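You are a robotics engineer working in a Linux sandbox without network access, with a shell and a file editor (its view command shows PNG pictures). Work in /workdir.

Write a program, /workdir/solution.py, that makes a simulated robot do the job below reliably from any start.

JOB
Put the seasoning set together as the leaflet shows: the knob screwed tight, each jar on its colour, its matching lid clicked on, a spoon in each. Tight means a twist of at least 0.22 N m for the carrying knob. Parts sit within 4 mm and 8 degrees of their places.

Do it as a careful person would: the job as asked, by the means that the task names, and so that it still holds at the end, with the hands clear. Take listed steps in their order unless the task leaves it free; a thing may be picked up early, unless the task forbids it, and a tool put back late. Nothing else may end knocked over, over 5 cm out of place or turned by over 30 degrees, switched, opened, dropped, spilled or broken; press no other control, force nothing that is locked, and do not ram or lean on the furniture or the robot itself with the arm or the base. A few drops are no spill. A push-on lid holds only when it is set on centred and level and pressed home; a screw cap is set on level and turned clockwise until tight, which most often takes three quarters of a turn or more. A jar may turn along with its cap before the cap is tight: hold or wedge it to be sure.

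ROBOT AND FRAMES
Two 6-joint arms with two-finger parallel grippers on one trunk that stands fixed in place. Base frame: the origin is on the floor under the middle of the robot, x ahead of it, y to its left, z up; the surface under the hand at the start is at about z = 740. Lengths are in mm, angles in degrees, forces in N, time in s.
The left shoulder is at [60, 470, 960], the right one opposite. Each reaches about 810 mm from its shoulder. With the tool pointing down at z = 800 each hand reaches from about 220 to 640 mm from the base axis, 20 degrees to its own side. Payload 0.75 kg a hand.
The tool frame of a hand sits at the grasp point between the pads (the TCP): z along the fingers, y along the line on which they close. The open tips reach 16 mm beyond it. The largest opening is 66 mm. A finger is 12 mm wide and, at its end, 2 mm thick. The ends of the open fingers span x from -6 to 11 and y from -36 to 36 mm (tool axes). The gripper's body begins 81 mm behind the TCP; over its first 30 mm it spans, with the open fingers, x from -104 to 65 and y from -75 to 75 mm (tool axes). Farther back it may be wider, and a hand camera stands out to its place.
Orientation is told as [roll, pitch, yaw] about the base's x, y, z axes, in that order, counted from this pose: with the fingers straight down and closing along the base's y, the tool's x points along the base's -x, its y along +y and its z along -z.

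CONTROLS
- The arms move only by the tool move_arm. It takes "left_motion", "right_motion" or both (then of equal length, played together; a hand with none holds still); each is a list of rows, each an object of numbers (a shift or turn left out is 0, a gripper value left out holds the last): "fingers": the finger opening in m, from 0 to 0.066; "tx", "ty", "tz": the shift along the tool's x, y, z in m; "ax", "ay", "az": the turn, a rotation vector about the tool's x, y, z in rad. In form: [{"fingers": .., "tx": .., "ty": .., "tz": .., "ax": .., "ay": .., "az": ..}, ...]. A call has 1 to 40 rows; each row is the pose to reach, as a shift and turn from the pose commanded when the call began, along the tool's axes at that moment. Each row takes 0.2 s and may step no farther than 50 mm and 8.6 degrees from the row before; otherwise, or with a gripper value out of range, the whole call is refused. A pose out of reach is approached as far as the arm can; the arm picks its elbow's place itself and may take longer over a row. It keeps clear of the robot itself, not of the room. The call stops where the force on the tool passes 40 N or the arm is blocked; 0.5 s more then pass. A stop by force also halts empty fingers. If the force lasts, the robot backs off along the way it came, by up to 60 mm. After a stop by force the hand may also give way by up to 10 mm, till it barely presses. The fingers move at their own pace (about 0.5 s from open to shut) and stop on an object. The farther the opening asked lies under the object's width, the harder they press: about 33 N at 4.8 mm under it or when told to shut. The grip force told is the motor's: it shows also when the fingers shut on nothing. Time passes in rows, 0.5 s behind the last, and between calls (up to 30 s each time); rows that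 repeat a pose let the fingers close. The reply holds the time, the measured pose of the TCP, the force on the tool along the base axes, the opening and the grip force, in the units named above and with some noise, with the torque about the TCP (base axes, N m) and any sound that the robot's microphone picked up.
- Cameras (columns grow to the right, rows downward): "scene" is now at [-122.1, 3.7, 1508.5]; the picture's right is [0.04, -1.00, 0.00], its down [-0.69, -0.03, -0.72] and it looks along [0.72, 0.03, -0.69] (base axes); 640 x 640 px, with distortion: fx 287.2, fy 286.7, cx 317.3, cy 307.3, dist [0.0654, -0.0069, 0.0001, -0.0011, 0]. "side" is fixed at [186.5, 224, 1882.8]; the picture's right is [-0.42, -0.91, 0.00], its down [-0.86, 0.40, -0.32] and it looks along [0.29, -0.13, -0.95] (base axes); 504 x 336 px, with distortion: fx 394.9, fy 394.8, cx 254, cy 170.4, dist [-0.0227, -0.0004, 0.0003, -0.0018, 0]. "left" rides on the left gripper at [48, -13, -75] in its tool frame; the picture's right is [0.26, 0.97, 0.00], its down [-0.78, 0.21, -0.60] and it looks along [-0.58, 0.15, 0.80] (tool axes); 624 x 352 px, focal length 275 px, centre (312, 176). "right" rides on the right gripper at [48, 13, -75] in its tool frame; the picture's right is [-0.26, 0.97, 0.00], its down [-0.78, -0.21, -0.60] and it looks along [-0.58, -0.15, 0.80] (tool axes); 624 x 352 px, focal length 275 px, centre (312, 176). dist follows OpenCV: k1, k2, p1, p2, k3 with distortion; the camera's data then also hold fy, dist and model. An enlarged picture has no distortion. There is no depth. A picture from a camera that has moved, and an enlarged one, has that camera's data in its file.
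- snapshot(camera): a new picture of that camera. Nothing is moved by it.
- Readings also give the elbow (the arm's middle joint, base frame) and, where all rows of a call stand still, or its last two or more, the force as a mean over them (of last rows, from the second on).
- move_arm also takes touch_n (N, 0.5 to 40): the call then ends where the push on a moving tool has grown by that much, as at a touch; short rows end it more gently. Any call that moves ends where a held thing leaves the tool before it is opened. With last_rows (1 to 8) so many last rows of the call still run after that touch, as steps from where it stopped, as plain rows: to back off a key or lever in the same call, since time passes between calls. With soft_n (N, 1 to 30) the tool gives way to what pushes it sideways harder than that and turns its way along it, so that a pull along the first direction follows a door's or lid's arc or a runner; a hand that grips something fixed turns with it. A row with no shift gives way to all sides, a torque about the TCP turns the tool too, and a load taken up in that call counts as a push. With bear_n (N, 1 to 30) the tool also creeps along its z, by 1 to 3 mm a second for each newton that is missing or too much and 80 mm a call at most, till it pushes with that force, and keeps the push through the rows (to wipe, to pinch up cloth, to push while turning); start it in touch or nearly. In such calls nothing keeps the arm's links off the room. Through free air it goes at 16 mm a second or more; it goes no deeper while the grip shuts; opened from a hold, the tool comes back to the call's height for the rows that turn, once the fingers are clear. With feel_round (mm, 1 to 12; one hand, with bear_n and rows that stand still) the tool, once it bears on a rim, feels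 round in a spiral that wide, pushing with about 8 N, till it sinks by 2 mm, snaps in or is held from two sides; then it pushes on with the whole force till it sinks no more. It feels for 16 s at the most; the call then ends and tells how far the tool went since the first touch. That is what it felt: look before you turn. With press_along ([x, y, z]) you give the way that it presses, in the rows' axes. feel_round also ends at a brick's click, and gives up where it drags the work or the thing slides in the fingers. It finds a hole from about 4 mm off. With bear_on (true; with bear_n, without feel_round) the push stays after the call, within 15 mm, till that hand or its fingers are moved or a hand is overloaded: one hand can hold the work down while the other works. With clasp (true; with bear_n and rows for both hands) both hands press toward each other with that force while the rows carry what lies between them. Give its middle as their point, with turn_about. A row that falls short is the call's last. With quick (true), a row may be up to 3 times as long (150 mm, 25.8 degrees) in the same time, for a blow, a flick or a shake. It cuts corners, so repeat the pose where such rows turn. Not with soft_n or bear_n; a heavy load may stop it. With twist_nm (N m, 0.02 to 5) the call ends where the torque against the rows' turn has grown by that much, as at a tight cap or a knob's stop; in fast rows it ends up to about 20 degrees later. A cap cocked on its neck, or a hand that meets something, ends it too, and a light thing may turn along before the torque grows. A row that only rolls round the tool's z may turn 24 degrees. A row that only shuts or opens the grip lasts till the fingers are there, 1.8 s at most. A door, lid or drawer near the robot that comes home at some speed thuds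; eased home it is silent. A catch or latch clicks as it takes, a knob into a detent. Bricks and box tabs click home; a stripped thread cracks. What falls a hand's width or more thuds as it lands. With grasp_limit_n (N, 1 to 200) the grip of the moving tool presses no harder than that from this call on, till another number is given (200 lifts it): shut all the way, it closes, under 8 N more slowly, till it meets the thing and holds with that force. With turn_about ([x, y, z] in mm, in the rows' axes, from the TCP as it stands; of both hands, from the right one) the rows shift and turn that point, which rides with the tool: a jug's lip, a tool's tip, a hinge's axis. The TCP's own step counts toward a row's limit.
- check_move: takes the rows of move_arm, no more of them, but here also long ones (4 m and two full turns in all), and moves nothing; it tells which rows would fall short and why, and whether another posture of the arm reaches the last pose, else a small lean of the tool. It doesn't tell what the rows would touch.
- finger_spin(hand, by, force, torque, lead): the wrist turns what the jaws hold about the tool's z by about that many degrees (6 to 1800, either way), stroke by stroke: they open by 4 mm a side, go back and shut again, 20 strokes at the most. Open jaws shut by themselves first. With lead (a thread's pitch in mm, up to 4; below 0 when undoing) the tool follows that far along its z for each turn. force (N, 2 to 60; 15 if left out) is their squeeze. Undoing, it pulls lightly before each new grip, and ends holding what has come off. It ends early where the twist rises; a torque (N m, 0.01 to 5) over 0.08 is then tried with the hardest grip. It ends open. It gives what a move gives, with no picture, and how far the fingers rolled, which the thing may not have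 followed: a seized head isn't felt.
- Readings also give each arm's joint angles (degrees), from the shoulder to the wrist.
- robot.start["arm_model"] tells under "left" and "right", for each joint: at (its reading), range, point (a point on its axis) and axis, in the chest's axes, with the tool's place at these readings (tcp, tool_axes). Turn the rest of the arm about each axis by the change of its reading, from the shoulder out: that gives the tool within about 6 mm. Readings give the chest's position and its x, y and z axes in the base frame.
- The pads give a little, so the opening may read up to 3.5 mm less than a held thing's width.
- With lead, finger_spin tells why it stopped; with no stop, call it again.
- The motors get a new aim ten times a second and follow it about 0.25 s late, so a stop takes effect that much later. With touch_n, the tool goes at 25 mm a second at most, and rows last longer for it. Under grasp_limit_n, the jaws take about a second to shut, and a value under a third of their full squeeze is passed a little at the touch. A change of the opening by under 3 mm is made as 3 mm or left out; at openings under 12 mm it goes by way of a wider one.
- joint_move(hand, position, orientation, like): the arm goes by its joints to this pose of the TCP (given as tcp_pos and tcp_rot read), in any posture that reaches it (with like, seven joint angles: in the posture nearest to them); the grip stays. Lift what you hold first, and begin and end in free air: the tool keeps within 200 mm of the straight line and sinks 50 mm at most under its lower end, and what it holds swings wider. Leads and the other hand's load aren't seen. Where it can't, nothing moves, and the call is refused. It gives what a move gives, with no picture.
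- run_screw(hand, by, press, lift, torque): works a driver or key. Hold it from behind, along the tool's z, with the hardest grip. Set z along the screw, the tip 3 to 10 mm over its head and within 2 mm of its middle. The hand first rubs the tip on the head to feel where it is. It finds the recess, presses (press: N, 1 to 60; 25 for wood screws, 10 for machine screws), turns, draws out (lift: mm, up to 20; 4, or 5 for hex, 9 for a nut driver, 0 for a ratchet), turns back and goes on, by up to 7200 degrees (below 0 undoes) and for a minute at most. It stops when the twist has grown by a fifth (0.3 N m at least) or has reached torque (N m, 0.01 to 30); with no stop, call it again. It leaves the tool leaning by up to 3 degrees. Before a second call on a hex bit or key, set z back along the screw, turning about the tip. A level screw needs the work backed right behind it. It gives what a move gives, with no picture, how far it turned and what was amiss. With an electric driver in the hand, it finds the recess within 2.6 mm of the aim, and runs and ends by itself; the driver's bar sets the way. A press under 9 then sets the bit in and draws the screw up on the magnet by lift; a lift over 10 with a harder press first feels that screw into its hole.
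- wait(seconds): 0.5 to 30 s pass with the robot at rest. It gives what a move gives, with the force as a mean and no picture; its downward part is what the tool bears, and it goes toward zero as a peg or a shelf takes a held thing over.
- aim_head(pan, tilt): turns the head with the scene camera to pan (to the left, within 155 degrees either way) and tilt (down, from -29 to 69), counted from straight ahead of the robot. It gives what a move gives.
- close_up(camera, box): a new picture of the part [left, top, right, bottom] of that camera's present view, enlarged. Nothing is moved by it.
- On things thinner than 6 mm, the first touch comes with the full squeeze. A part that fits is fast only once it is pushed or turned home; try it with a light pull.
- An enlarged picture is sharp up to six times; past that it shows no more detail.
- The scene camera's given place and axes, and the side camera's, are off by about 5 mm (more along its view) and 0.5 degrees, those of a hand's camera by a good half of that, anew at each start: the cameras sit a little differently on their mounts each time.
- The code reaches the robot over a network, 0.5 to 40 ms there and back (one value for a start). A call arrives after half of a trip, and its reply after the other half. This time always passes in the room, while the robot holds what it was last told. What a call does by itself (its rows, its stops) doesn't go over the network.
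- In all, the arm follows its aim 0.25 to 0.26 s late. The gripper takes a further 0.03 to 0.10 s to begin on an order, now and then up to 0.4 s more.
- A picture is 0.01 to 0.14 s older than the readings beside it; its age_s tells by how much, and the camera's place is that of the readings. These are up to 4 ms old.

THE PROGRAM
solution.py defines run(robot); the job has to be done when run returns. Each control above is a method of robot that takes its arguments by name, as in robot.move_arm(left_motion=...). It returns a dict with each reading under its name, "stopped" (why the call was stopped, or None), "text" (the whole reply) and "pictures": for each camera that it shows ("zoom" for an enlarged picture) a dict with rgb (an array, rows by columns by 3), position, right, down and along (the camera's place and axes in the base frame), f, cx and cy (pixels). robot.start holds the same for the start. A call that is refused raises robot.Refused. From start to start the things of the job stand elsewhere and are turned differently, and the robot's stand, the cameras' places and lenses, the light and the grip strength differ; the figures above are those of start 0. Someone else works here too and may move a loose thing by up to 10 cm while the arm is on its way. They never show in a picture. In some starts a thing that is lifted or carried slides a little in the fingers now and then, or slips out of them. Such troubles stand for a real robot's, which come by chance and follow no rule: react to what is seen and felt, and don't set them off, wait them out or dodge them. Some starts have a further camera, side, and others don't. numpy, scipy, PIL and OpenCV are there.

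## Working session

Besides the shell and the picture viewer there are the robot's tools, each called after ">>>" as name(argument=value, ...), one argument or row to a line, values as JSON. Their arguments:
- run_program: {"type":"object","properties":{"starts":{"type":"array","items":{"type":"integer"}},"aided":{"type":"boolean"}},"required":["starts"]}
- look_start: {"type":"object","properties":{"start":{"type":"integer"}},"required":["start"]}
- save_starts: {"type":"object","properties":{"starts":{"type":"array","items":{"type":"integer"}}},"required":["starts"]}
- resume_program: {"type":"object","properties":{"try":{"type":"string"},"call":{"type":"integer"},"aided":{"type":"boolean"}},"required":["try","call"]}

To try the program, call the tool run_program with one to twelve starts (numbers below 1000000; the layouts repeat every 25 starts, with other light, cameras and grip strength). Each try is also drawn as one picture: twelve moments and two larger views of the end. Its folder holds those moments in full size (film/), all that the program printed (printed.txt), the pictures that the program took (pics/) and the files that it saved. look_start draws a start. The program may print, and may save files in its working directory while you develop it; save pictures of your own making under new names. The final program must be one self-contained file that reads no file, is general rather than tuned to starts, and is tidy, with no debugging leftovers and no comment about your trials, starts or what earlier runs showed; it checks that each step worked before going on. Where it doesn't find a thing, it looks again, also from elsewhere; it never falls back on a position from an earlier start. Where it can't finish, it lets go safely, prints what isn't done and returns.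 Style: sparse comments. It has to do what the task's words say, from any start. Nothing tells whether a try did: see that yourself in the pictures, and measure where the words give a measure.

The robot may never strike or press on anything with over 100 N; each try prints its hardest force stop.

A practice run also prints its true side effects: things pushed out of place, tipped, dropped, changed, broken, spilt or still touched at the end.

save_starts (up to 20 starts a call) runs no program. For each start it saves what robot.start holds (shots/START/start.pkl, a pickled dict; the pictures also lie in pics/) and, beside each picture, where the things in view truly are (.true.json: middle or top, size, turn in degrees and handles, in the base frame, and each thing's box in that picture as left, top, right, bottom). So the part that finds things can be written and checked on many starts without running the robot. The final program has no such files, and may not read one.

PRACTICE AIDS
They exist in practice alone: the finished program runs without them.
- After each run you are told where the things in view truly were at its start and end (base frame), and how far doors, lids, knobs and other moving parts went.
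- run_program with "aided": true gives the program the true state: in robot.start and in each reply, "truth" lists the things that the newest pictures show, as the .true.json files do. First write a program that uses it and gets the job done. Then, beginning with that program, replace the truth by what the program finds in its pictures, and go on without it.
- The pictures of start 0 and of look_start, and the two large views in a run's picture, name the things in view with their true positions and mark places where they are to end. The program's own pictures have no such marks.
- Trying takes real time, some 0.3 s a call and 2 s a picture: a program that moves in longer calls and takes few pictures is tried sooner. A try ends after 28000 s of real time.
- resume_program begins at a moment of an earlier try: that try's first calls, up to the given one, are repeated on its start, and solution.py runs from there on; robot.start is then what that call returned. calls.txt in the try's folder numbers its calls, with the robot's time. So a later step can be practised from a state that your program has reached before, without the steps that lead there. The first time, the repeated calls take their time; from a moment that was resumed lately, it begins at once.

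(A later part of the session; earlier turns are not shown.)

>>> run_program(
  starts=[0],
)

```text
start 0: the program ran to its end; ended at 6 s after 10 calls; force stops 0; side effects: none; picture: runs/004_start0/film.png
truly, at the start (base frame, mm): seasoning stand base middle [511.0, -15.0, 815.0], turned -89.0 degrees; short spacer middle [308.0, -146.0, 751.0], turned -127.0 degrees; jar guard middle [517.0, 187.0, 754.0], turned -4.0 degrees; long spacer middle [343.0, -76.0, 775.0], turned 94.0 degrees; red spoon jar middle [432.0, -365.0, 775.0], turned 132.0 degrees; stopper spoon middle [563.0, 540.0, 755.0], turned -12.0 degrees; yellow spoon jar middle [343.0, 2.0, 775.0], turned 177.0 degrees; stopper spoon middle [420.0, 459.0, 756.0], turned 104.0 degrees; green spoon jar middle [683.0, -83.0, 775.0], turned -24.0 degrees; stopper spoon middle [633.0, 348.0, 756.0], turned -24.0 degrees; blue spoon jar middle [622.0, -203.0, 775.0], turned -167.0 degrees; stopper spoon middle [675.0, 294.0, 755.0], turned -111.0 degrees; carrying knob middle [375.0, 78.0, 756.0], turned -19.0 degrees; red jar lid middle [525.0, -178.0, 747.0], turned 104.0 degrees; yellow jar lid middle [331.0, -388.0, 747.0], turned -106.0 degrees; green jar lid middle [637.0, -342.0, 747.0], turned 119.0 degrees
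truly, at the end (base frame, mm): seasoning stand base middle [511.0, -15.0, 815.0], turned -89.0 degrees; short spacer middle [308.0, -146.0, 751.0], turned -127.0 degrees; jar guard middle [517.0, 187.0, 754.0], turned -4.0 degrees; long spacer middle [343.0, -76.0, 775.0], turned 94.0 degrees; red spoon jar middle [432.0, -365.0, 775.0], turned 132.0 degrees; stopper spoon middle [563.0, 540.0, 755.0], turned -12.0 degrees; yellow spoon jar middle [343.0, 2.0, 775.0], turned 177.0 degrees; stopper spoon middle [420.0, 459.0, 756.0], turned 104.0 degrees; green spoon jar middle [683.0, -83.0, 775.0], turned -24.0 degrees; stopper spoon middle [633.0, 348.0, 756.0], turned -24.0 degrees; blue spoon jar middle [622.0, -203.0, 775.0], turned -167.0 degrees; stopper spoon middle [675.0, 294.0, 755.0], turned -111.0 degrees; carrying knob middle [375.0, 78.0, 756.0], turned -19.0 degrees; red jar lid middle [525.0, -178.0, 747.0], turned 104.0 degrees; yellow jar lid middle [331.0, -388.0, 747.0], turned -106.0 degrees; green jar lid middle [637.0, -342.0, 747.0], turned 119.0 degrees
ft_force: [1.5, 0.7, 1.5]
right_ft_torque: [-0.01, 0.12, 0.04]
right_gripper_width: 65.9
right_finger_force: 0.0
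right_joint angles: [42.1, 13.7, 0.0, 86.6, -0.1, 80.6, 41.9]
right_elbow: [156.0, -384.1, 1237.0]
left joints allow a turn about the tool's z of: [210.0, -130.0]
chest position: [0.1, 0.1, 960.1]
chest axes: [[1.0, 0.0, 0.0], [0.0, 1.0, 0.0], [0.0, 0.0, 1.0]]
head pan, tilt: [2.5, 43.6]
--- 0.26 [] None
left hand would fall short: row 2 (row 2: the arm is stretched; short by 743.0 mm and 0.0 degrees; no clear posture reaches the last pose from here)
dict_keys(['stopped', 'text', 'left hand would fall short', 'pictures'])
--- 0.48 ['left'] None
taken
dict_keys(['stopped', 'text', 'taken', 'pictures'])
--- 0.34 ['zoom'] None
2.79 times; it has an f, cx and cy of its own
(352, 624, 3)
--- 0.34 ['zoom'] None
1.76 times; it has an f, cx and cy of its own
(352, 624, 3)
--- 1.07 [] None
t: 4.8
left_tcp_pos: [390.3, 147.5, 1033.1]
left_tcp_rot: [0.8, 0.9, -0.2]
left_ft_force: [-1.0, 0.9, -3.4]
left_ft_torque: [-0.19, -0.13, 0.0]
left_gripper_width: 65.9
left_finger_force: 0.0
left_joint angles: [44.3, 21.7, 0.0, 65.2, 0.1, 94.3, 44.0]
left_elbow: [179.0, 353.9, 1217.0]
right_tcp_pos: [303.1, -600.9, 1095.6]
right_tcp_rot: [0.2, 0.8, 0.0]
right_ft_force: [7.0, -3.9, 4.0]
right_ft_torque: [-0.07, -0.19, -0.04]
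right_gripper_width: 65.9
right_finger_force: 0.0
right_joint angles: [-28.1, -14.8, 0.0, 99.1, -0.3, 96.6, -28.1]
right_elbow: [42.9, -461.0, 1265.1]
chest position: [0.1, 0.1, 960.1]
chest axes: [[1.0, -0.0001, 0.0], [0.0001, 1.0, 0.0], [0.0, 0.0, 1.0]]
head pan, tilt: [2.5, 43.6]
--- 0.56 [] None
t: 5.9
left_tcp_pos: [390.3, 147.5, 1033.3]
left_tcp_rot: [0.8, 0.9, -0.2]
left_ft_force: [-0.6, 0.7, -2.5]
left_ft_torque: [-0.16, -0.12, 0.0]
left_gripper_width: 65.9
left_finger_force: 0.0
left_joint angles: [44.3, 21.7, 0.0, 65.2, 0.0, 94.3, 44.0]
left_elbow: [179.0, 353.9, 1217.0]
right_tcp_pos: [302.6, -600.7, 1095.2]
right_tcp_rot: [0.2, 0.9, 0.0]
right_ft_force: [6.6, -3.5, 3.3]
right_ft_torque: [-0.04, -0.1, -0.05]
right_gripper_width: 65.9
right_finger_force: 0.1
right_joint angles: [-28.1, -14.9, 0.0, 99.2, -0.3, 96.6, -28.2]
right_elbow: [42.9, -461.0, 1265.1]
chest position: [0.1, 0.1, 960.1]
chest axes: [[1.0, 0.0, 0.0], [0.0, 1.0, 0.0], [0.0, 0.0, 1.0]]
head pan, tilt: [0.0, 49.9]
--- 1.15 ['zoom'] None
2.17 times; it has an f, cx and cy of its own
(640, 640, 3)
cpu 0.08450746536254883
2 3.13.15 (main, Aug  5 2026, 12:25:43) [GCC 15.3.0]
```

```bash
cd /workdir; cat $(ls -d runs/* | tail -1)/printed.txt | grep -v -e elbow -e chest; ls $(ls -d runs/* | tail -1)/pics
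```

```text
['Refused', 'start']
--- 0.48 [] None
t: 0.9
left_tcp_pos: [390.3, 147.7, 1031.7]
left_tcp_rot: [0.9, 1.0, -0.2]
left_ft_force: [-3.1, 1.9, -4.6]
left_ft_torque: [-0.13, -0.11, 0.02]
left_gripper_width: 65.9
left_finger_force: 0.1
left_joint angles: [44.3, 21.7, 0.0, 65.4, 0.1, 94.2, 44.0]
right_tcp_pos: [372.5, -188.2, 984.4]
right_tcp_rot: [-0.7, 0.5, 0.2]
right_ft_force: [1.0, -0.3, 1.4]
right_ft_torque: [0.01, 0.1, 0.01]
right_gripper_width: 65.9
right_finger_force: 0.0
right_joint angles: [42.1, 13.7, 0.0, 86.6, -0.1, 80.6, 41.9]
left joints allow a turn about the tool's z of: [210.0, -130.0]
head pan, tilt: [2.5, 43.6]
--- 0.39 [] None
t: 1.9
left_tcp_pos: [390.3, 147.6, 1032.6]
left_tcp_rot: [0.9, 0.9, -0.2]
left_ft_force: [-2.4, 2.6, -5.1]
left_mean force: [-2.99, 2.69, -4.75]
left_ft_torque: [-0.16, -0.15, 0.01]
left_gripper_width: 65.9
left_finger_force: 0.0
left_joint angles: [44.3, 21.7, 0.0, 65.3, 0.1, 94.3, 44.0]
right_tcp_pos: [372.5, -188.2, 984.3]
right_tcp_rot: [-0.7, 0.5, 0.2]
right_ft_force: [0.8, 0.9, 0.8]
right_mean force: [1.19, 0.74, 0.65]
right_ft_torque: [-0.01, 0.11, 0.0]
right_gripper_width: 65.9
right_finger_force: 0.0
right_joint angles: [42.1, 13.7, 0.0, 86.6, -0.1, 80.6, 41.9]
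head pan, tilt: [2.5, 43.6]
--- 0.46 [] None
t: 2.7
left_tcp_pos: [390.3, 147.5, 1032.8]
left_tcp_rot: [0.9, 0.9, -0.2]
left_ft_force: [-2.3, 1.4, -3.2]
left_ft_torque: [-0.16, -0.15, 0.03]
left_gripper_width: 65.9
left_finger_force: 0.0
left_joint angles: [44.3, 21.7, 0.0, 65.3, 0.1, 94.3, 44.0]
right_tcp_pos: [372.4, -188.2, 984.3]
right_tcp_rot: [-0.7, 0.5, 0.2]
right_ft_force: [1.5, 0.7, 1.5]
right_ft_torque: [-0.01, 0.12, 0.04]
right_gripper_width: 65.9
right_finger_force: 0.0
right_joint angles: [42.1, 13.7, 0.0, 86.6, -0.1, 80.6, 41.9]
left joints allow a turn about the tool's z of: [210.0, -130.0]
head pan, tilt: [2.5, 43.6]
--- 0.26 [] None
left hand would fall short: row 2 (row 2: the arm is stretched; short by 743.0 mm and 0.0 degrees; no clear posture reaches the last pose from here)
dict_keys(['stopped', 'text', 'left hand would fall short', 'pictures'])
--- 0.48 ['left'] None
taken
dict_keys(['stopped', 'text', 'taken', 'pictures'])
--- 0.34 ['zoom'] None
2.79 times; it has an f, cx and cy of its own
(352, 624, 3)
--- 0.34 ['zoom'] None
1.76 times; it has an f, cx and cy of its own
(352, 624, 3)
--- 1.07 [] None
t: 4.8
left_tcp_pos: [390.3, 147.5, 1033.1]
left_tcp_rot: [0.8, 0.9, -0.2]
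left_ft_force: [-1.0, 0.9, -3.4]
left_ft_torque: [-0.19, -0.13, 0.0]
left_gripper_width: 65.9
left_finger_force: 0.0
left_joint angles: [44.3, 21.7, 0.0, 65.2, 0.1, 94.3, 44.0]
right_tcp_pos: [303.1, -600.9, 1095.6]
right_tcp_rot: [0.2, 0.8, 0.0]
right_ft_force: [7.0, -3.9, 4.0]
right_ft_torque: [-0.07, -0.19, -0.04]
right_gripper_width: 65.9
right_finger_force: 0.0
right_joint angles: [-28.1, -14.8, 0.0, 99.1, -0.3, 96.6, -28.1]
head pan, tilt: [2.5, 43.6]
--- 0.56 [] None
t: 5.9
left_tcp_pos: [390.3, 147.5, 1033.3]
left_tcp_rot: [0.8, 0.9, -0.2]
left_ft_force: [-0.6, 0.7, -2.5]
left_ft_torque: [-0.16, -0.12, 0.0]
left_gripper_width: 65.9
left_finger_force: 0.0
left_joint angles: [44.3, 21.7, 0.0, 65.2, 0.0, 94.3, 44.0]
right_tcp_pos: [302.6, -600.7, 1095.2]
right_tcp_rot: [0.2, 0.9, 0.0]
right_ft_force: [6.6, -3.5, 3.3]
right_ft_torque: [-0.04, -0.1, -0.05]
right_gripper_width: 65.9
right_finger_force: 0.1
right_joint angles: [-28.1, -14.9, 0.0, 99.2, -0.3, 96.6, -28.2]
head pan, tilt: [0.0, 49.9]
--- 1.15 ['zoom'] None
2.17 times; it has an f, cx and cy of its own
(640, 640, 3)
cpu 0.08450746536254883
2 3.13.15 (main, Aug  5 2026, 12:25:43) [GCC 15.3.0]
000_left.json
000_left.png
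000_right.json
000_right.png
000_scene.json
000_scene.png
000_side.json
000_side.png
005_left.json
005_left.png
006_zoom.json
006_zoom.png
007_zoom.json
007_zoom.png
011_zoom.json
011_zoom.png
```

```bash
cd /workdir; cat > work/x_lib.py <<'EOF'
import time, pickle, numpy as np, cv2
from scipy.spatial.transform import Rotation as Rot
R0=np.diag([-1.,1,-1])
SH={'left':np.array([60,470,960.]),'right':np.array([60,-470,960.])}
SG={'left':-1,'right':1}
L1=305.9;L2=300.;L3=199.7;OFF=11.31
def rz(a): a=np.radians(a);c,s=np.cos(a),np.sin(a);return np.array([[c,-s,0],[s,c,0],[0,0,1.]])
def ry(a): a=np.radians(a);c,s=np.cos(a),np.sin(a);return np.array([[c,0,s],[0,1.,0],[-s,0,c]])
def rx(a): a=np.radians(a);c,s=np.cos(a),np.sin(a);return np.array([[1.,0,0],[0,c,-s],[0,s,c]])
def rpy(v): return rz(v[2])@ry(v[1])@rx(v[0])@R0
def torpy(R): return Rot.from_matrix(R@R0).as_euler('xyz',degrees=True)
def tool(az,tilt,spin=0): return rz(az)@ry(180-tilt)@rz(spin)
def fk(h,q):
    s=SG[h];A=rz(s*q[0]);e=SH[h]+A@ry(q[1]+OFF)[:,2]*L1
    B=A@ry(q[1]+q[2]);w=e+B[:,2]*L2
    R=B@rz(s*q[3])@ry(q[4])@rz(s*q[5])
    return w+R[:,2]*L3,R
def ik(h,p,R):
    s=SG[h];w=p-R[:,2]*L3-SH[h];az=np.degrees(np.arctan2(w[1],w[0]));d=np.linalg.norm(w)
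    if d>L1+L2: return None
    el=np.degrees(np.arccos((d*d-L1*L1-L2*L2)/(2*L1*L2)))
    a=np.degrees(np.arccos(w[2]/d))-np.degrees(np.arctan2(L2*np.sin(np.radians(el)),L1+L2*np.cos(np.radians(el))))
    M=(rz(az)@ry(a+el)).T@R
    q5=np.degrees(np.arccos(np.clip(M[2,2],-1,1)));q4=np.degrees(np.arctan2(M[1,2],M[0,2]));q6=np.degrees(np.arctan2(M[2,1],-M[2,0]))
    return np.array([s*az,a-OFF,el+OFF,s*q4,q5,s*q6])
LOG=[]
class X:
    def __init__(s,robot):
        s.r=robot;s.last=robot.start;s.cmd={h:s.pose(h) for h in SH};s.n=0
    def pose(s,h): return np.array(s.last[h+'_tcp_pos']),rpy(s.last[h+'_tcp_rot'])
    def q(s,h): return np.delete(s.last[h+'_joint angles'],2)
    def note(s,kind,r,**k):
        LOG.append(dict(kind=kind,r={a:b for a,b in r.items() if a!='text'},cmd=dict(s.cmd),**k))
    def jm(s,h,p,R):
        p=np.array(p,float);q=ik(h,p,R)
        s.last=s.r.joint_move(hand=h,position=list(map(float,p)),orientation=list(map(float,torpy(R))),like=list(map(float,np.insert(q,2,0))))
        s.cmd[h]=(p,R);s.note('jm',s.last,h=h);return s.last
    def mv(s,h,p=None,R=None,step=25,fingers=None,hold=0,**k):
        p0,Ra=s.cmd[h];p=p0 if p is None else np.array(p,float);R=Ra if R is None else R
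        d=Ra.T@(p-p0);w=Rot.from_matrix(Ra.T@R).as_rotvec()
        n=int(max(1,np.ceil(np.linalg.norm(d)/step),np.ceil(np.degrees(np.linalg.norm(w))/6)))
        rows=[]
        for i in list(range(1,n+1))+[n]*hold:
            v=np.r_[d/1000,w]*i/n;row=dict(zip(['tx','ty','tz','ax','ay','az'],map(float,v)))
            if fingers is not None: row['fingers']=fingers/1000
            rows.append(row)
        s.last=s.r.move_arm(**{h+'_motion':rows},**k);s.cmd[h]=(p,R);s.note('mv',s.last,h=h)
        if s.last['stopped']: print('STOP',s.last['stopped'])
        return s.last
    def snap(s,c,tag=''):
        r=s.r.snapshot(camera=c);s.note('pic',r,cam=c,tag=tag,last=s.last);return r['pictures'][c]
    def zoom(s,c,box,tag=''):
        r=s.r.close_up(camera=c,box=[int(b) for b in box]);s.note('pic',r,cam=c,tag=tag,last=s.last);return r['pictures']['zoom']
    def save(s): pickle.dump(LOG,open('log.pkl','wb'))
def proj(c,P):
    d=np.array(P,float)-np.array(c['position'])
    x=d@np.array(c['right']);y=d@np.array(c['down']);z=d@np.array(c['along'])
    x=x/z;y=y/z
    if 'dist' in c:
        k1,k2,p1,p2,k3=c['dist']; r2=x*x+y*y
        f=1+k1*r2+k2*r2*r2+k3*r2**3
        x,y=x*f+2*p1*x*y+p2*(r2+2*x*x), y*f+p1*(r2+2*y*y)+2*p2*x*y
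    return np.stack([c['f']*x+c['cx'],c.get('fy',c['f'])*y+c['cy']],-1)
def boxat(c,P,half,asp=1):
    u,v=proj(c,P);return [u-half*asp,v-half,u+half*asp,v+half]
EOF
cat work/x_lib.py - > solution.py <<'EOF'
def run(robot):
    x=X(robot)
    for h in SH: print(h,fk(h,x.q(h))[0],x.pose(h)[0],ik(h,*x.pose(h)),x.q(h))
    x.jm('left',[300,600,1100],tool(0,0))
    x.last=robot.aim_head(pan=0,tilt=30)
    # gripper side-on to the scene camera
    sc=x.snap('scene')
    for R,w in ((rz(90)@ry(90),66),(rz(90)@ry(90),18),(rz(90)@ry(90)@rz(90),66),(rz(90)@ry(90)@rz(90),18)):
        R=ry(30)@R
        P=np.array([330,60,1240.])
        x.jm('right',P,R); x.mv('right',fingers=w,hold=2)
        x.zoom('scene',boxat(sc,P-R[:,2]*80,85),'grip')
        x.snap('right')
    x.jm('right',[300,-600,1100],tool(0,0))
    x.mv('right',fingers=66,hold=2)
    x.last=robot.aim_head(pan=0,tilt=50)
    sc=x.snap('scene')
    for P in ([511,-15,800],[350,0,770],[350,-130,770],[380,-370,760],[517,187,750],[450,480,750],[600,-250,760]):
        x.zoom('scene',boxat(sc,P,50),'obj')
    x.save()
EOF
```

```text
(no output)
```

>>> run_program(
  starts=[0],
  aided=true,
)

```text
start 0: the program ran to its end; ended at 20 s after 30 calls; force stops 0; side effects: none; picture: runs/005_start0/film.png
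truly, at the start (base frame, mm): seasoning stand base middle [511.0, -15.0, 815.0], turned -89.0 degrees; short spacer middle [308.0, -146.0, 751.0], turned -127.0 degrees; jar guard middle [517.0, 187.0, 754.0], turned -4.0 degrees; long spacer middle [343.0, -76.0, 775.0], turned 94.0 degrees; red spoon jar middle [432.0, -365.0, 775.0], turned 132.0 degrees; stopper spoon middle [563.0, 540.0, 755.0], turned -12.0 degrees; yellow spoon jar middle [343.0, 2.0, 775.0], turned 177.0 degrees; stopper spoon middle [420.0, 459.0, 756.0], turned 104.0 degrees; green spoon jar middle [683.0, -83.0, 775.0], turned -24.0 degrees; stopper spoon middle [633.0, 348.0, 756.0], turned -24.0 degrees; blue spoon jar middle [622.0, -203.0, 775.0], turned -167.0 degrees; stopper spoon middle [675.0, 294.0, 755.0], turned -111.0 degrees; carrying knob middle [375.0, 78.0, 756.0], turned -19.0 degrees; red jar lid middle [525.0, -178.0, 747.0], turned 104.0 degrees; yellow jar lid middle [331.0, -388.0, 747.0], turned -106.0 degrees; green jar lid middle [637.0, -342.0, 747.0], turned 119.0 degrees
truly, at the end (base frame, mm): seasoning stand base middle [511.0, -15.0, 815.0], turned -89.0 degrees; short spacer middle [308.0, -146.0, 751.0], turned -127.0 degrees; jar guard middle [517.0, 187.0, 754.0], turned -4.0 degrees; long spacer middle [343.0, -76.0, 775.0], turned 94.0 degrees; red spoon jar middle [432.0, -365.0, 775.0], turned 132.0 degrees; stopper spoon middle [563.0, 540.0, 755.0], turned -12.0 degrees; yellow spoon jar middle [343.0, 2.0, 775.0], turned 177.0 degrees; stopper spoon middle [420.0, 459.0, 756.0], turned 104.0 degrees; green spoon jar middle [683.0, -83.0, 775.0], turned -24.0 degrees; stopper spoon middle [633.0, 348.0, 756.0], turned -24.0 degrees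; blue spoon jar middle [622.0, -203.0, 775.0], turned -167.0 degrees; stopper spoon middle [675.0, 294.0, 755.0], turned -111.0 degrees; carrying knob middle [375.0, 78.0, 756.0], turned -19.0 degrees; red jar lid middle [525.0, -178.0, 747.0], turned 104.0 degrees; yellow jar lid middle [331.0, -388.0, 747.0], turned -106.0 degrees; green jar lid middle [637.0, -342.0, 747.0], turned 119.0 degrees
left [389.55463416 146.79137353 978.9539617 ] [389.6 147.4 978.9] [ 4.43909126e+01  2.16830329e+01  7.55923411e+01 -1.35705948e-02
  8.35730394e+01  4.40893899e+01] [44.4 21.8 75.4  0.1 83.7 44. ]
right [ 372.63602575 -187.51167338  983.90095636] [ 372.2 -187.8  984.4] [ 4.21322315e+01  1.35492221e+01  8.67192538e+01 -4.60530844e-02
  8.05788304e+01  4.19369642e+01] [42.1 13.7 86.6  0.  80.6 41.9]
```

```bash
cd /workdir; ls runs/005_start0 runs/005_start0/pics | grep -v json | tr '\n' ' '; cat > work/tile.py <<'EOF'
import sys,cv2,numpy as np
def tile(ims,cols,out,scale=1):
    ims=[cv2.resize(i,None,fx=scale,fy=scale,interpolation=cv2.INTER_AREA) if scale!=1 else i for i in ims]
    H=max(i.shape[0] for i in ims);W=max(i.shape[1] for i in ims)
    rows=-(-len(ims)//cols);o=np.zeros((rows*H,cols*W,3),np.uint8)
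    for k,i in enumerate(ims): o[k//cols*H:k//cols*H+i.shape[0],k%cols*W:k%cols*W+i.shape[1]]=i
    cv2.imwrite(out,o)
if __name__=='__main__':
    tile([cv2.imread(f) for f in sys.argv[3:]],int(sys.argv[1]),'/workdir/work/t.png',float(sys.argv[2]))
EOF
python3 work/tile.py 2 1 $(ls runs/005_start0/pics/*zoom.png | head -4); cp work/t.png work/t1.png;  python3 work/tile.py 2 1 $(ls runs/005_start0/pics/*right.png | tail -4)
```

```text
runs/005_start0: calls.txt film film.png log.pkl pics printed.txt solution.py  runs/005_start0/pics: 000_left.png 000_right.png 000_scene.png 000_side.png 003_scene.png 006_zoom.png 007_right.png 011_zoom.png 012_right.png 015_zoom.png 016_right.png 020_zoom.png 021_right.png 026_scene.png 027_zoom.png 028_zoom.png 029_zoom.png 030_zoom.png 031_zoom.png 032_zoom.png 033_zoom.png 
```

View /workdir/work/t1.png

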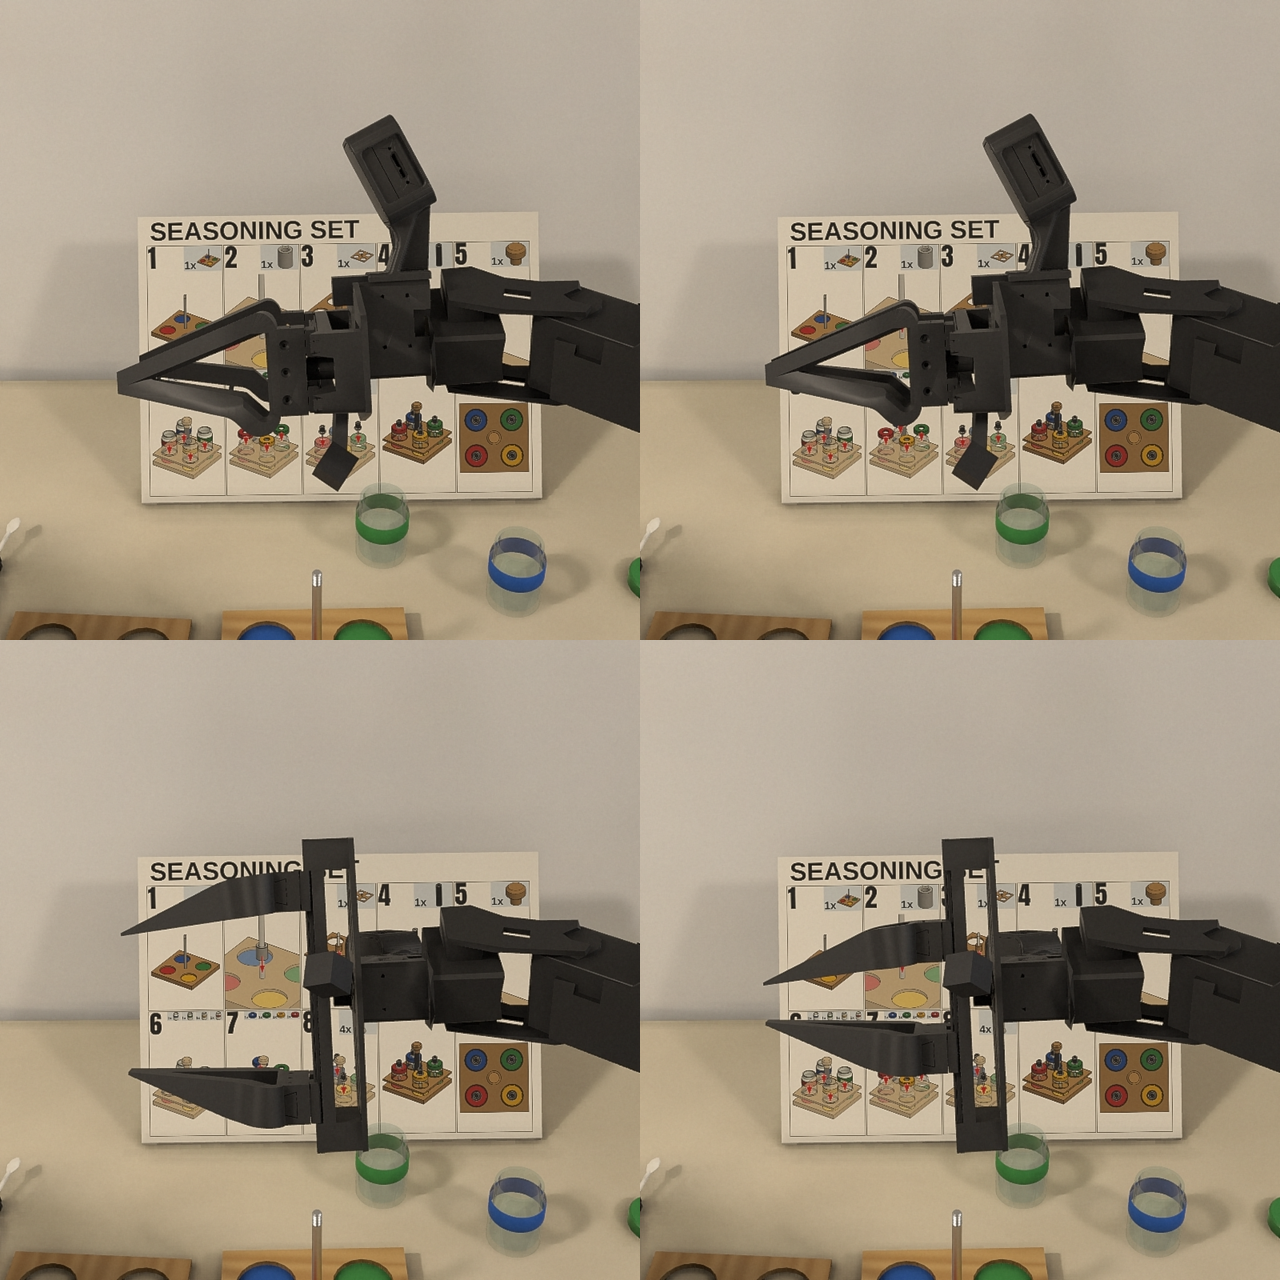

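View /workdir/work/t.png

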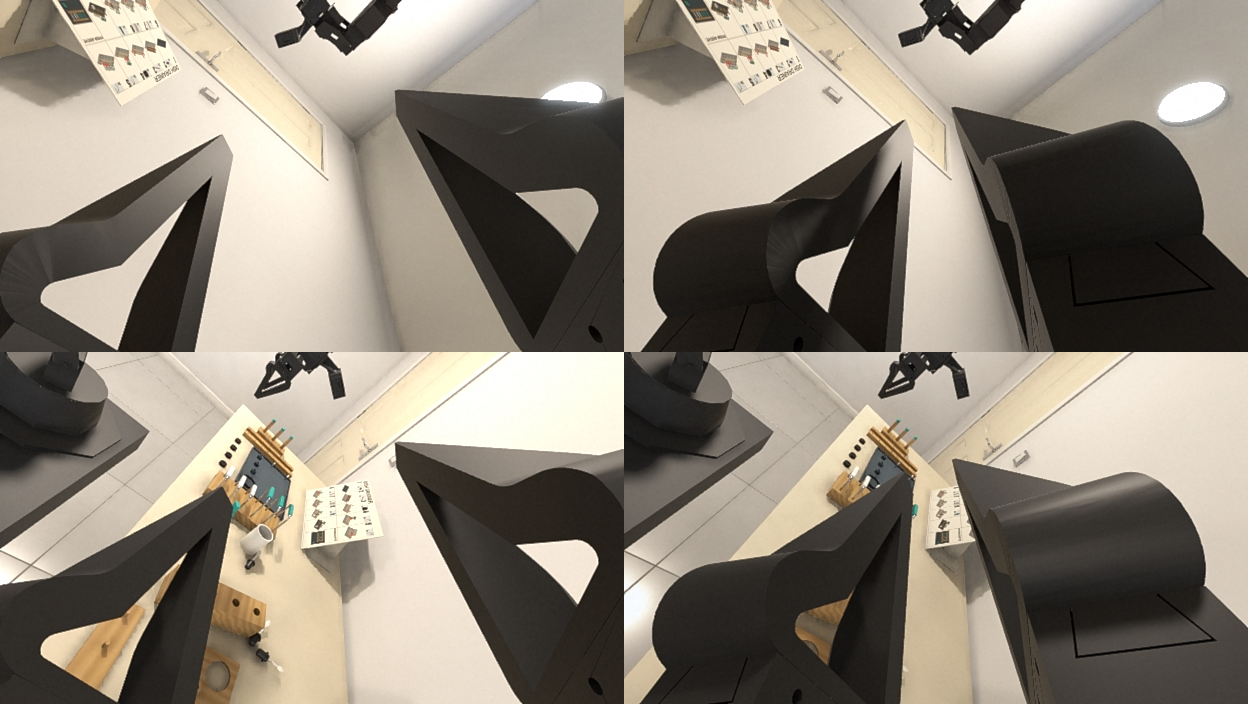

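```bash
cd /workdir; python3 work/tile.py 2 1 runs/005_start0/pics/0{27,28,30,31}_zoom.png
```

```text
(no output)
```

View /workdir/work/t.png

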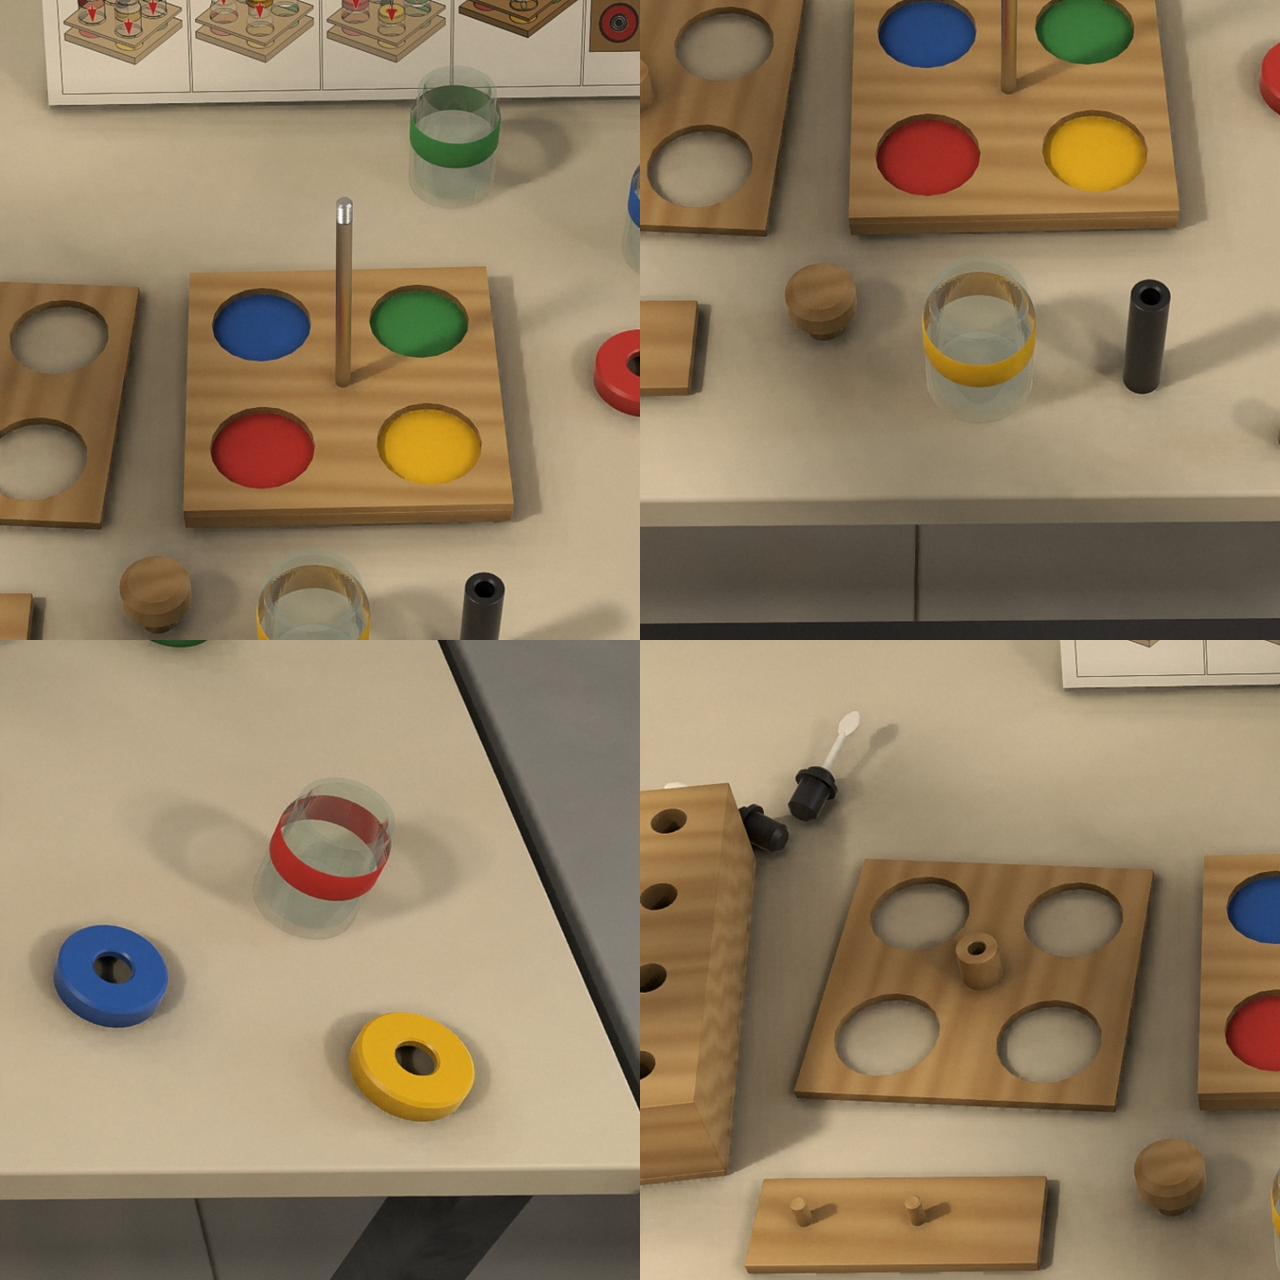

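```bash
cd /workdir; cat >> work/x_lib.py <<'EOF'
CAM={'left':np.array([48,-13,-75.]),'right':np.array([48,13,-75.])}
def aim(h,C,T):
    d=np.array(T,float)-C;az=np.degrees(np.arctan2(d[1],d[0]));t=np.degrees(np.arctan2(np.hypot(d[0],d[1]),-d[2]))
    R=tool(az,t-14);return np.array(C)-R@CAM[h],R
EOF
cat work/x_lib.py - > solution.py <<'EOF'
def look(x,h,C,Ts,half=32):
    p,R=aim(h,C,Ts[0]);print(p,ik(h,p,R))
    x.jm(h,p,R);c=x.snap(h,'wide')
    for T in Ts: x.zoom(h,boxat(c,T,half,624/352),str(T))
def run(robot):
    x=X(robot)
    x.jm('left',[300,600,1100],tool(0,0))
    look(x,'right',[200,-330,850],[[343,-76,775],[308,-146,751],[343,2,775],[375,78,756],[511,-15,870],[511,-15,760]],45)
    look(x,'right',[250,-480,860],[[432,-365,775],[331,-388,747]],75)
    x.jm('right',[300,-600,1100],tool(0,0))
    look(x,'left',[230,420,850],[[420,459,756]],50)
    look(x,'left',[330,440,930],[[420,459,756]],50)
    look(x,'left',[230,230,850],[[375,78,756],[517,187,760],[511,-15,870],[343,2,785],[511,-15,760]],45)
    x.save()
EOF
```

```text
(no output)
```

>>> run_program(
  starts=[0],
  aided=true,
)

```text
start 0: the program crashed; ended at 6 s after 5 calls; force stops 0; side effects: none; picture: runs/006_start0/film.png
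truly, at the start (base frame, mm): seasoning stand base middle [511.0, -15.0, 815.0], turned -89.0 degrees; short spacer middle [308.0, -146.0, 751.0], turned -127.0 degrees; jar guard middle [517.0, 187.0, 754.0], turned -4.0 degrees; long spacer middle [343.0, -76.0, 775.0], turned 94.0 degrees; red spoon jar middle [432.0, -365.0, 775.0], turned 132.0 degrees; stopper spoon middle [563.0, 540.0, 755.0], turned -12.0 degrees; yellow spoon jar middle [343.0, 2.0, 775.0], turned 177.0 degrees; stopper spoon middle [420.0, 459.0, 756.0], turned 104.0 degrees; green spoon jar middle [683.0, -83.0, 775.0], turned -24.0 degrees; stopper spoon middle [633.0, 348.0, 756.0], turned -24.0 degrees; blue spoon jar middle [622.0, -203.0, 775.0], turned -167.0 degrees; stopper spoon middle [675.0, 294.0, 755.0], turned -111.0 degrees; carrying knob middle [375.0, 78.0, 756.0], turned -19.0 degrees; red jar lid middle [525.0, -178.0, 747.0], turned 104.0 degrees; yellow jar lid middle [331.0, -388.0, 747.0], turned -106.0 degrees; green jar lid middle [637.0, -342.0, 747.0], turned 119.0 degrees
truly, at the end (base frame, mm): seasoning stand base middle [511.0, -15.0, 815.0], turned -89.0 degrees; short spacer middle [308.0, -146.0, 751.0], turned -127.0 degrees; jar guard middle [517.0, 187.0, 754.0], turned -4.0 degrees; long spacer middle [343.0, -76.0, 775.0], turned 94.0 degrees; red spoon jar middle [432.0, -365.0, 775.0], turned 132.0 degrees; stopper spoon middle [563.0, 540.0, 755.0], turned -12.0 degrees; yellow spoon jar middle [343.0, 2.0, 775.0], turned 177.0 degrees; stopper spoon middle [420.0, 459.0, 756.0], turned 104.0 degrees; green spoon jar middle [683.0, -83.0, 775.0], turned -24.0 degrees; stopper spoon middle [633.0, 348.0, 756.0], turned -24.0 degrees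; blue spoon jar middle [622.0, -203.0, 775.0], turned -167.0 degrees; stopper spoon middle [675.0, 294.0, 755.0], turned -111.0 degrees; carrying knob middle [375.0, 78.0, 756.0], turned -19.0 degrees; red jar lid middle [525.0, -178.0, 747.0], turned 104.0 degrees; yellow jar lid middle [331.0, -388.0, 747.0], turned -106.0 degrees; green jar lid middle [637.0, -342.0, 747.0], turned 119.0 degrees
[ 254.89562618 -258.99195303  856.50595815] [  28.06502125    7.02986538  167.81077611  145.76463534   57.26189364
 -176.70197301]
Traceback (most recent call last):
  File "solution.py", line 77, in run
    look(x,'right',[200,-330,850],[[343,-76,775],[308,-146,751],[343,2,775],[375,78,756],[511,-15,870],[511,-15,760]],45)
    ~~~~^^^^^^^^^^^^^^^^^^^^^^^^^^^^^^^^^^^^^^^^^^^^^^^^^^^^^^^^^^^^^^^^^^^^^^^^^^^^^^^^^^^^^^^^^^^^^^^^^^^^^^^^^^^^^^^^^
  File "solution.py", line 73, in look
    for T in Ts: x.zoom(h,boxat(c,T,half,624/352),str(T))
                 ~~~~~~^^^^^^^^^^^^^^^^^^^^^^^^^^^^^^^^^^
  File "solution.py", line 53, in zoom
    r=s.r.close_up(camera=c,box=[int(b) for b in box]);s.note('pic',r,cam=c,tag=tag,last=s.last);return r['pictures']['zoom']
Refused: -43 is not a number from 0 to 352
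```

```bash
cd /workdir; D=$(ls -d runs/* | tail -1); python3 work/tile.py 3 1 $(ls $D/pics/*.png | grep -v 000_); ls $D/pics/*.png | xargs -n1 basename | tr '\n' ' '
```

```text
000_left.png 000_right.png 000_scene.png 000_side.png 004_right.png 005_zoom.png 
```

View /workdir/work/t.png

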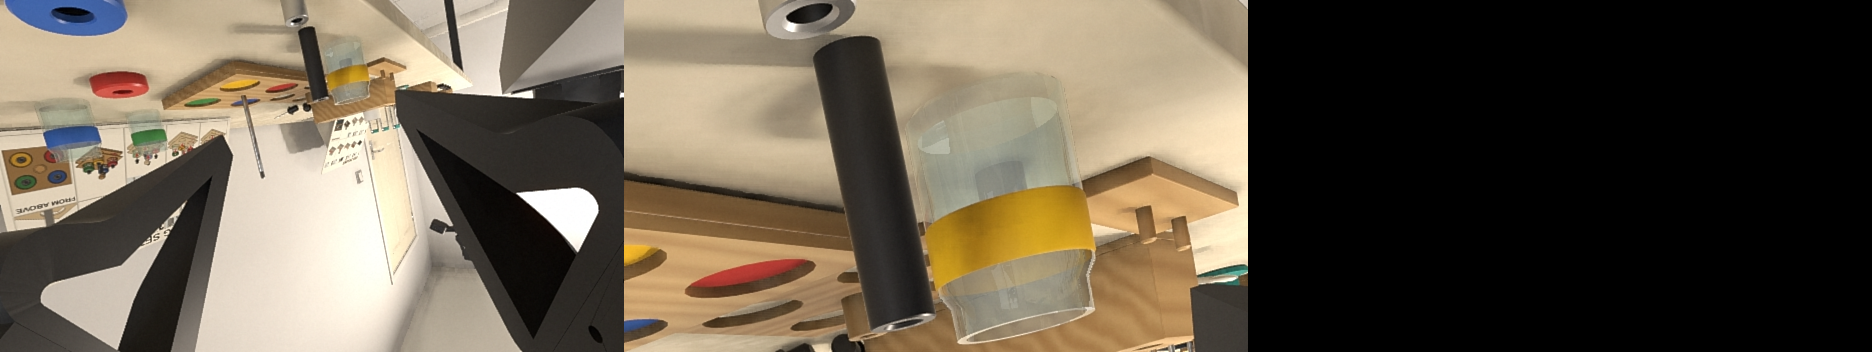

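```bash
cd /workdir; python3 - <<'EOF'
s=open('work/x_lib.py').read()
s=s.replace("""    def zoom(s,c,box,tag=''):
""","""    def zoom(s,c,box,tag=''):
        W,H=(640,640) if c=='scene' else (624,352)
        w,h=min(W,box[2]-box[0]),min(H,box[3]-box[1]);l=np.clip(box[0],0,W-w);t=np.clip(box[1],0,H-h);box=[l,t,l+w,t+h]
""")
open('work/x_lib.py','w').write(s)
EOF
cat work/x_lib.py - > solution.py <<'EOF'
def look(x,h,C,Ts,half=32):
    p,R=aim(h,C,Ts[0]);print(p,ik(h,p,R))
    x.jm(h,p,R);c=x.snap(h,'wide')
    for T in Ts: x.zoom(h,boxat(c,T,half,624/352),str(T))
def run(robot):
    x=X(robot)
    x.jm('left',[300,600,1100],tool(0,0))
    look(x,'right',[230,-300,870],[[308,-146,751],[343,-76,775],[343,2,775]],50)
    look(x,'right',[330,-230,900],[[511,-15,870]],30)
    look(x,'right',[330,-230,900],[[511,-15,760]],70)
    look(x,'right',[260,-490,880],[[432,-365,775]],55)
    look(x,'right',[240,-460,880],[[331,-388,747]],55)
    x.jm('right',[300,-600,1100],tool(0,0))
    look(x,'left',[250,420,870],[[420,459,756]],40)
    look(x,'left',[360,440,930],[[420,459,756]],45)
    look(x,'left',[260,230,860],[[375,78,756],[343,2,785]],45)
    look(x,'left',[360,240,880],[[517,187,760]],35)
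    x.save()
EOF
```

```text
(no output)
```

>>> run_program(
  starts=[0],
  aided=true,
)

```text
start 0: the program ran to its end; ended at 30 s after 32 calls; force stops 0; side effects: none; picture: runs/007_start0/film.png
truly, at the start (base frame, mm): seasoning stand base middle [511.0, -15.0, 815.0], turned -89.0 degrees; short spacer middle [308.0, -146.0, 751.0], turned -127.0 degrees; jar guard middle [517.0, 187.0, 754.0], turned -4.0 degrees; long spacer middle [343.0, -76.0, 775.0], turned 94.0 degrees; red spoon jar middle [432.0, -365.0, 775.0], turned 132.0 degrees; stopper spoon middle [563.0, 540.0, 755.0], turned -12.0 degrees; yellow spoon jar middle [343.0, 2.0, 775.0], turned 177.0 degrees; stopper spoon middle [420.0, 459.0, 756.0], turned 104.0 degrees; green spoon jar middle [683.0, -83.0, 775.0], turned -24.0 degrees; stopper spoon middle [633.0, 348.0, 756.0], turned -24.0 degrees; blue spoon jar middle [622.0, -203.0, 775.0], turned -167.0 degrees; stopper spoon middle [675.0, 294.0, 755.0], turned -111.0 degrees; carrying knob middle [375.0, 78.0, 756.0], turned -19.0 degrees; red jar lid middle [525.0, -178.0, 747.0], turned 104.0 degrees; yellow jar lid middle [331.0, -388.0, 747.0], turned -106.0 degrees; green jar lid middle [637.0, -342.0, 747.0], turned 119.0 degrees
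truly, at the end (base frame, mm): seasoning stand base middle [511.0, -15.0, 815.0], turned -89.0 degrees; short spacer middle [308.0, -146.0, 751.0], turned -127.0 degrees; jar guard middle [517.0, 187.0, 754.0], turned -4.0 degrees; long spacer middle [343.0, -76.0, 775.0], turned 94.0 degrees; red spoon jar middle [432.0, -365.0, 775.0], turned 132.0 degrees; stopper spoon middle [563.0, 540.0, 755.0], turned -12.0 degrees; yellow spoon jar middle [343.0, 2.0, 775.0], turned 177.0 degrees; stopper spoon middle [420.0, 459.0, 756.0], turned 104.0 degrees; green spoon jar middle [683.0, -83.0, 775.0], turned -24.0 degrees; stopper spoon middle [633.0, 348.0, 756.0], turned -24.0 degrees; blue spoon jar middle [622.0, -203.0, 775.0], turned -167.0 degrees; stopper spoon middle [675.0, 294.0, 755.0], turned -111.0 degrees; carrying knob middle [375.0, 78.0, 756.0], turned -19.0 degrees; red jar lid middle [525.0, -178.0, 747.0], turned 104.0 degrees; yellow jar lid middle [331.0, -388.0, 747.0], turned -106.0 degrees; green jar lid middle [637.0, -342.0, 747.0], turned 119.0 degrees
[ 280.28041101 -229.4995468   845.51395567] [ 3.73693693e+01  1.20548080e-01  1.51750559e+02  1.20862254e+02
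  1.95757233e+01 -1.42285476e+02]
[ 395.92724997 -171.87414089  919.31274744] [  35.70999637    9.89526761  139.1488832   159.12763126   40.27706562
 -168.74690506]
[ 396.75346612 -170.89272393  887.82195924] [  37.43493596    9.19626971  130.57836821  131.98010768   12.7667426
 -140.86545387]
[ 339.03139468 -448.63481816  868.12732607] [ -23.6414199    -5.11246079  157.93135269   94.13256486   41.30275197
 -143.32786777]
[ 308.37208469 -422.48037504  835.10528119] [ -2.88931439  -8.4137424  155.77787954  57.46840581  20.8694955
 -93.65030815]
[331.1001199  451.94302866 847.63007664] [  19.23238339   -7.78650472  162.49298386 -119.78256553   24.63645015
  146.94412669]
[408.92607287 469.12949285 860.31706062] [  1.2264539    7.37261548 122.12575409  -2.68005805  44.95960361
  20.6026559 ]
[323.2765351  167.91120427 844.53838461] [  46.63872618   10.34121131  141.52693071  166.18441618   19.60482133
 -171.19882346]
[444.71210993 225.12367775 853.53202939] [ 37.77871742  15.25211424 124.00682432 -79.70692587  12.38248245
  94.32533491]
```

```bash
cd /workdir; D=$(ls -d runs/* | tail -1); python3 work/tile.py 3 1 $(ls $D/pics/*zoom.png | grep -v 000_); ls $D/pics/*.png | xargs -n1 basename | tr '\n' ' '
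```

```text
000_left.png 000_right.png 000_scene.png 000_side.png 004_right.png 005_zoom.png 006_zoom.png 007_zoom.png 009_right.png 010_zoom.png 012_right.png 013_zoom.png 015_right.png 016_zoom.png 019_right.png 020_zoom.png 024_left.png 025_zoom.png 027_left.png 028_zoom.png 031_left.png 032_zoom.png 033_zoom.png 036_left.png 037_zoom.png 
```

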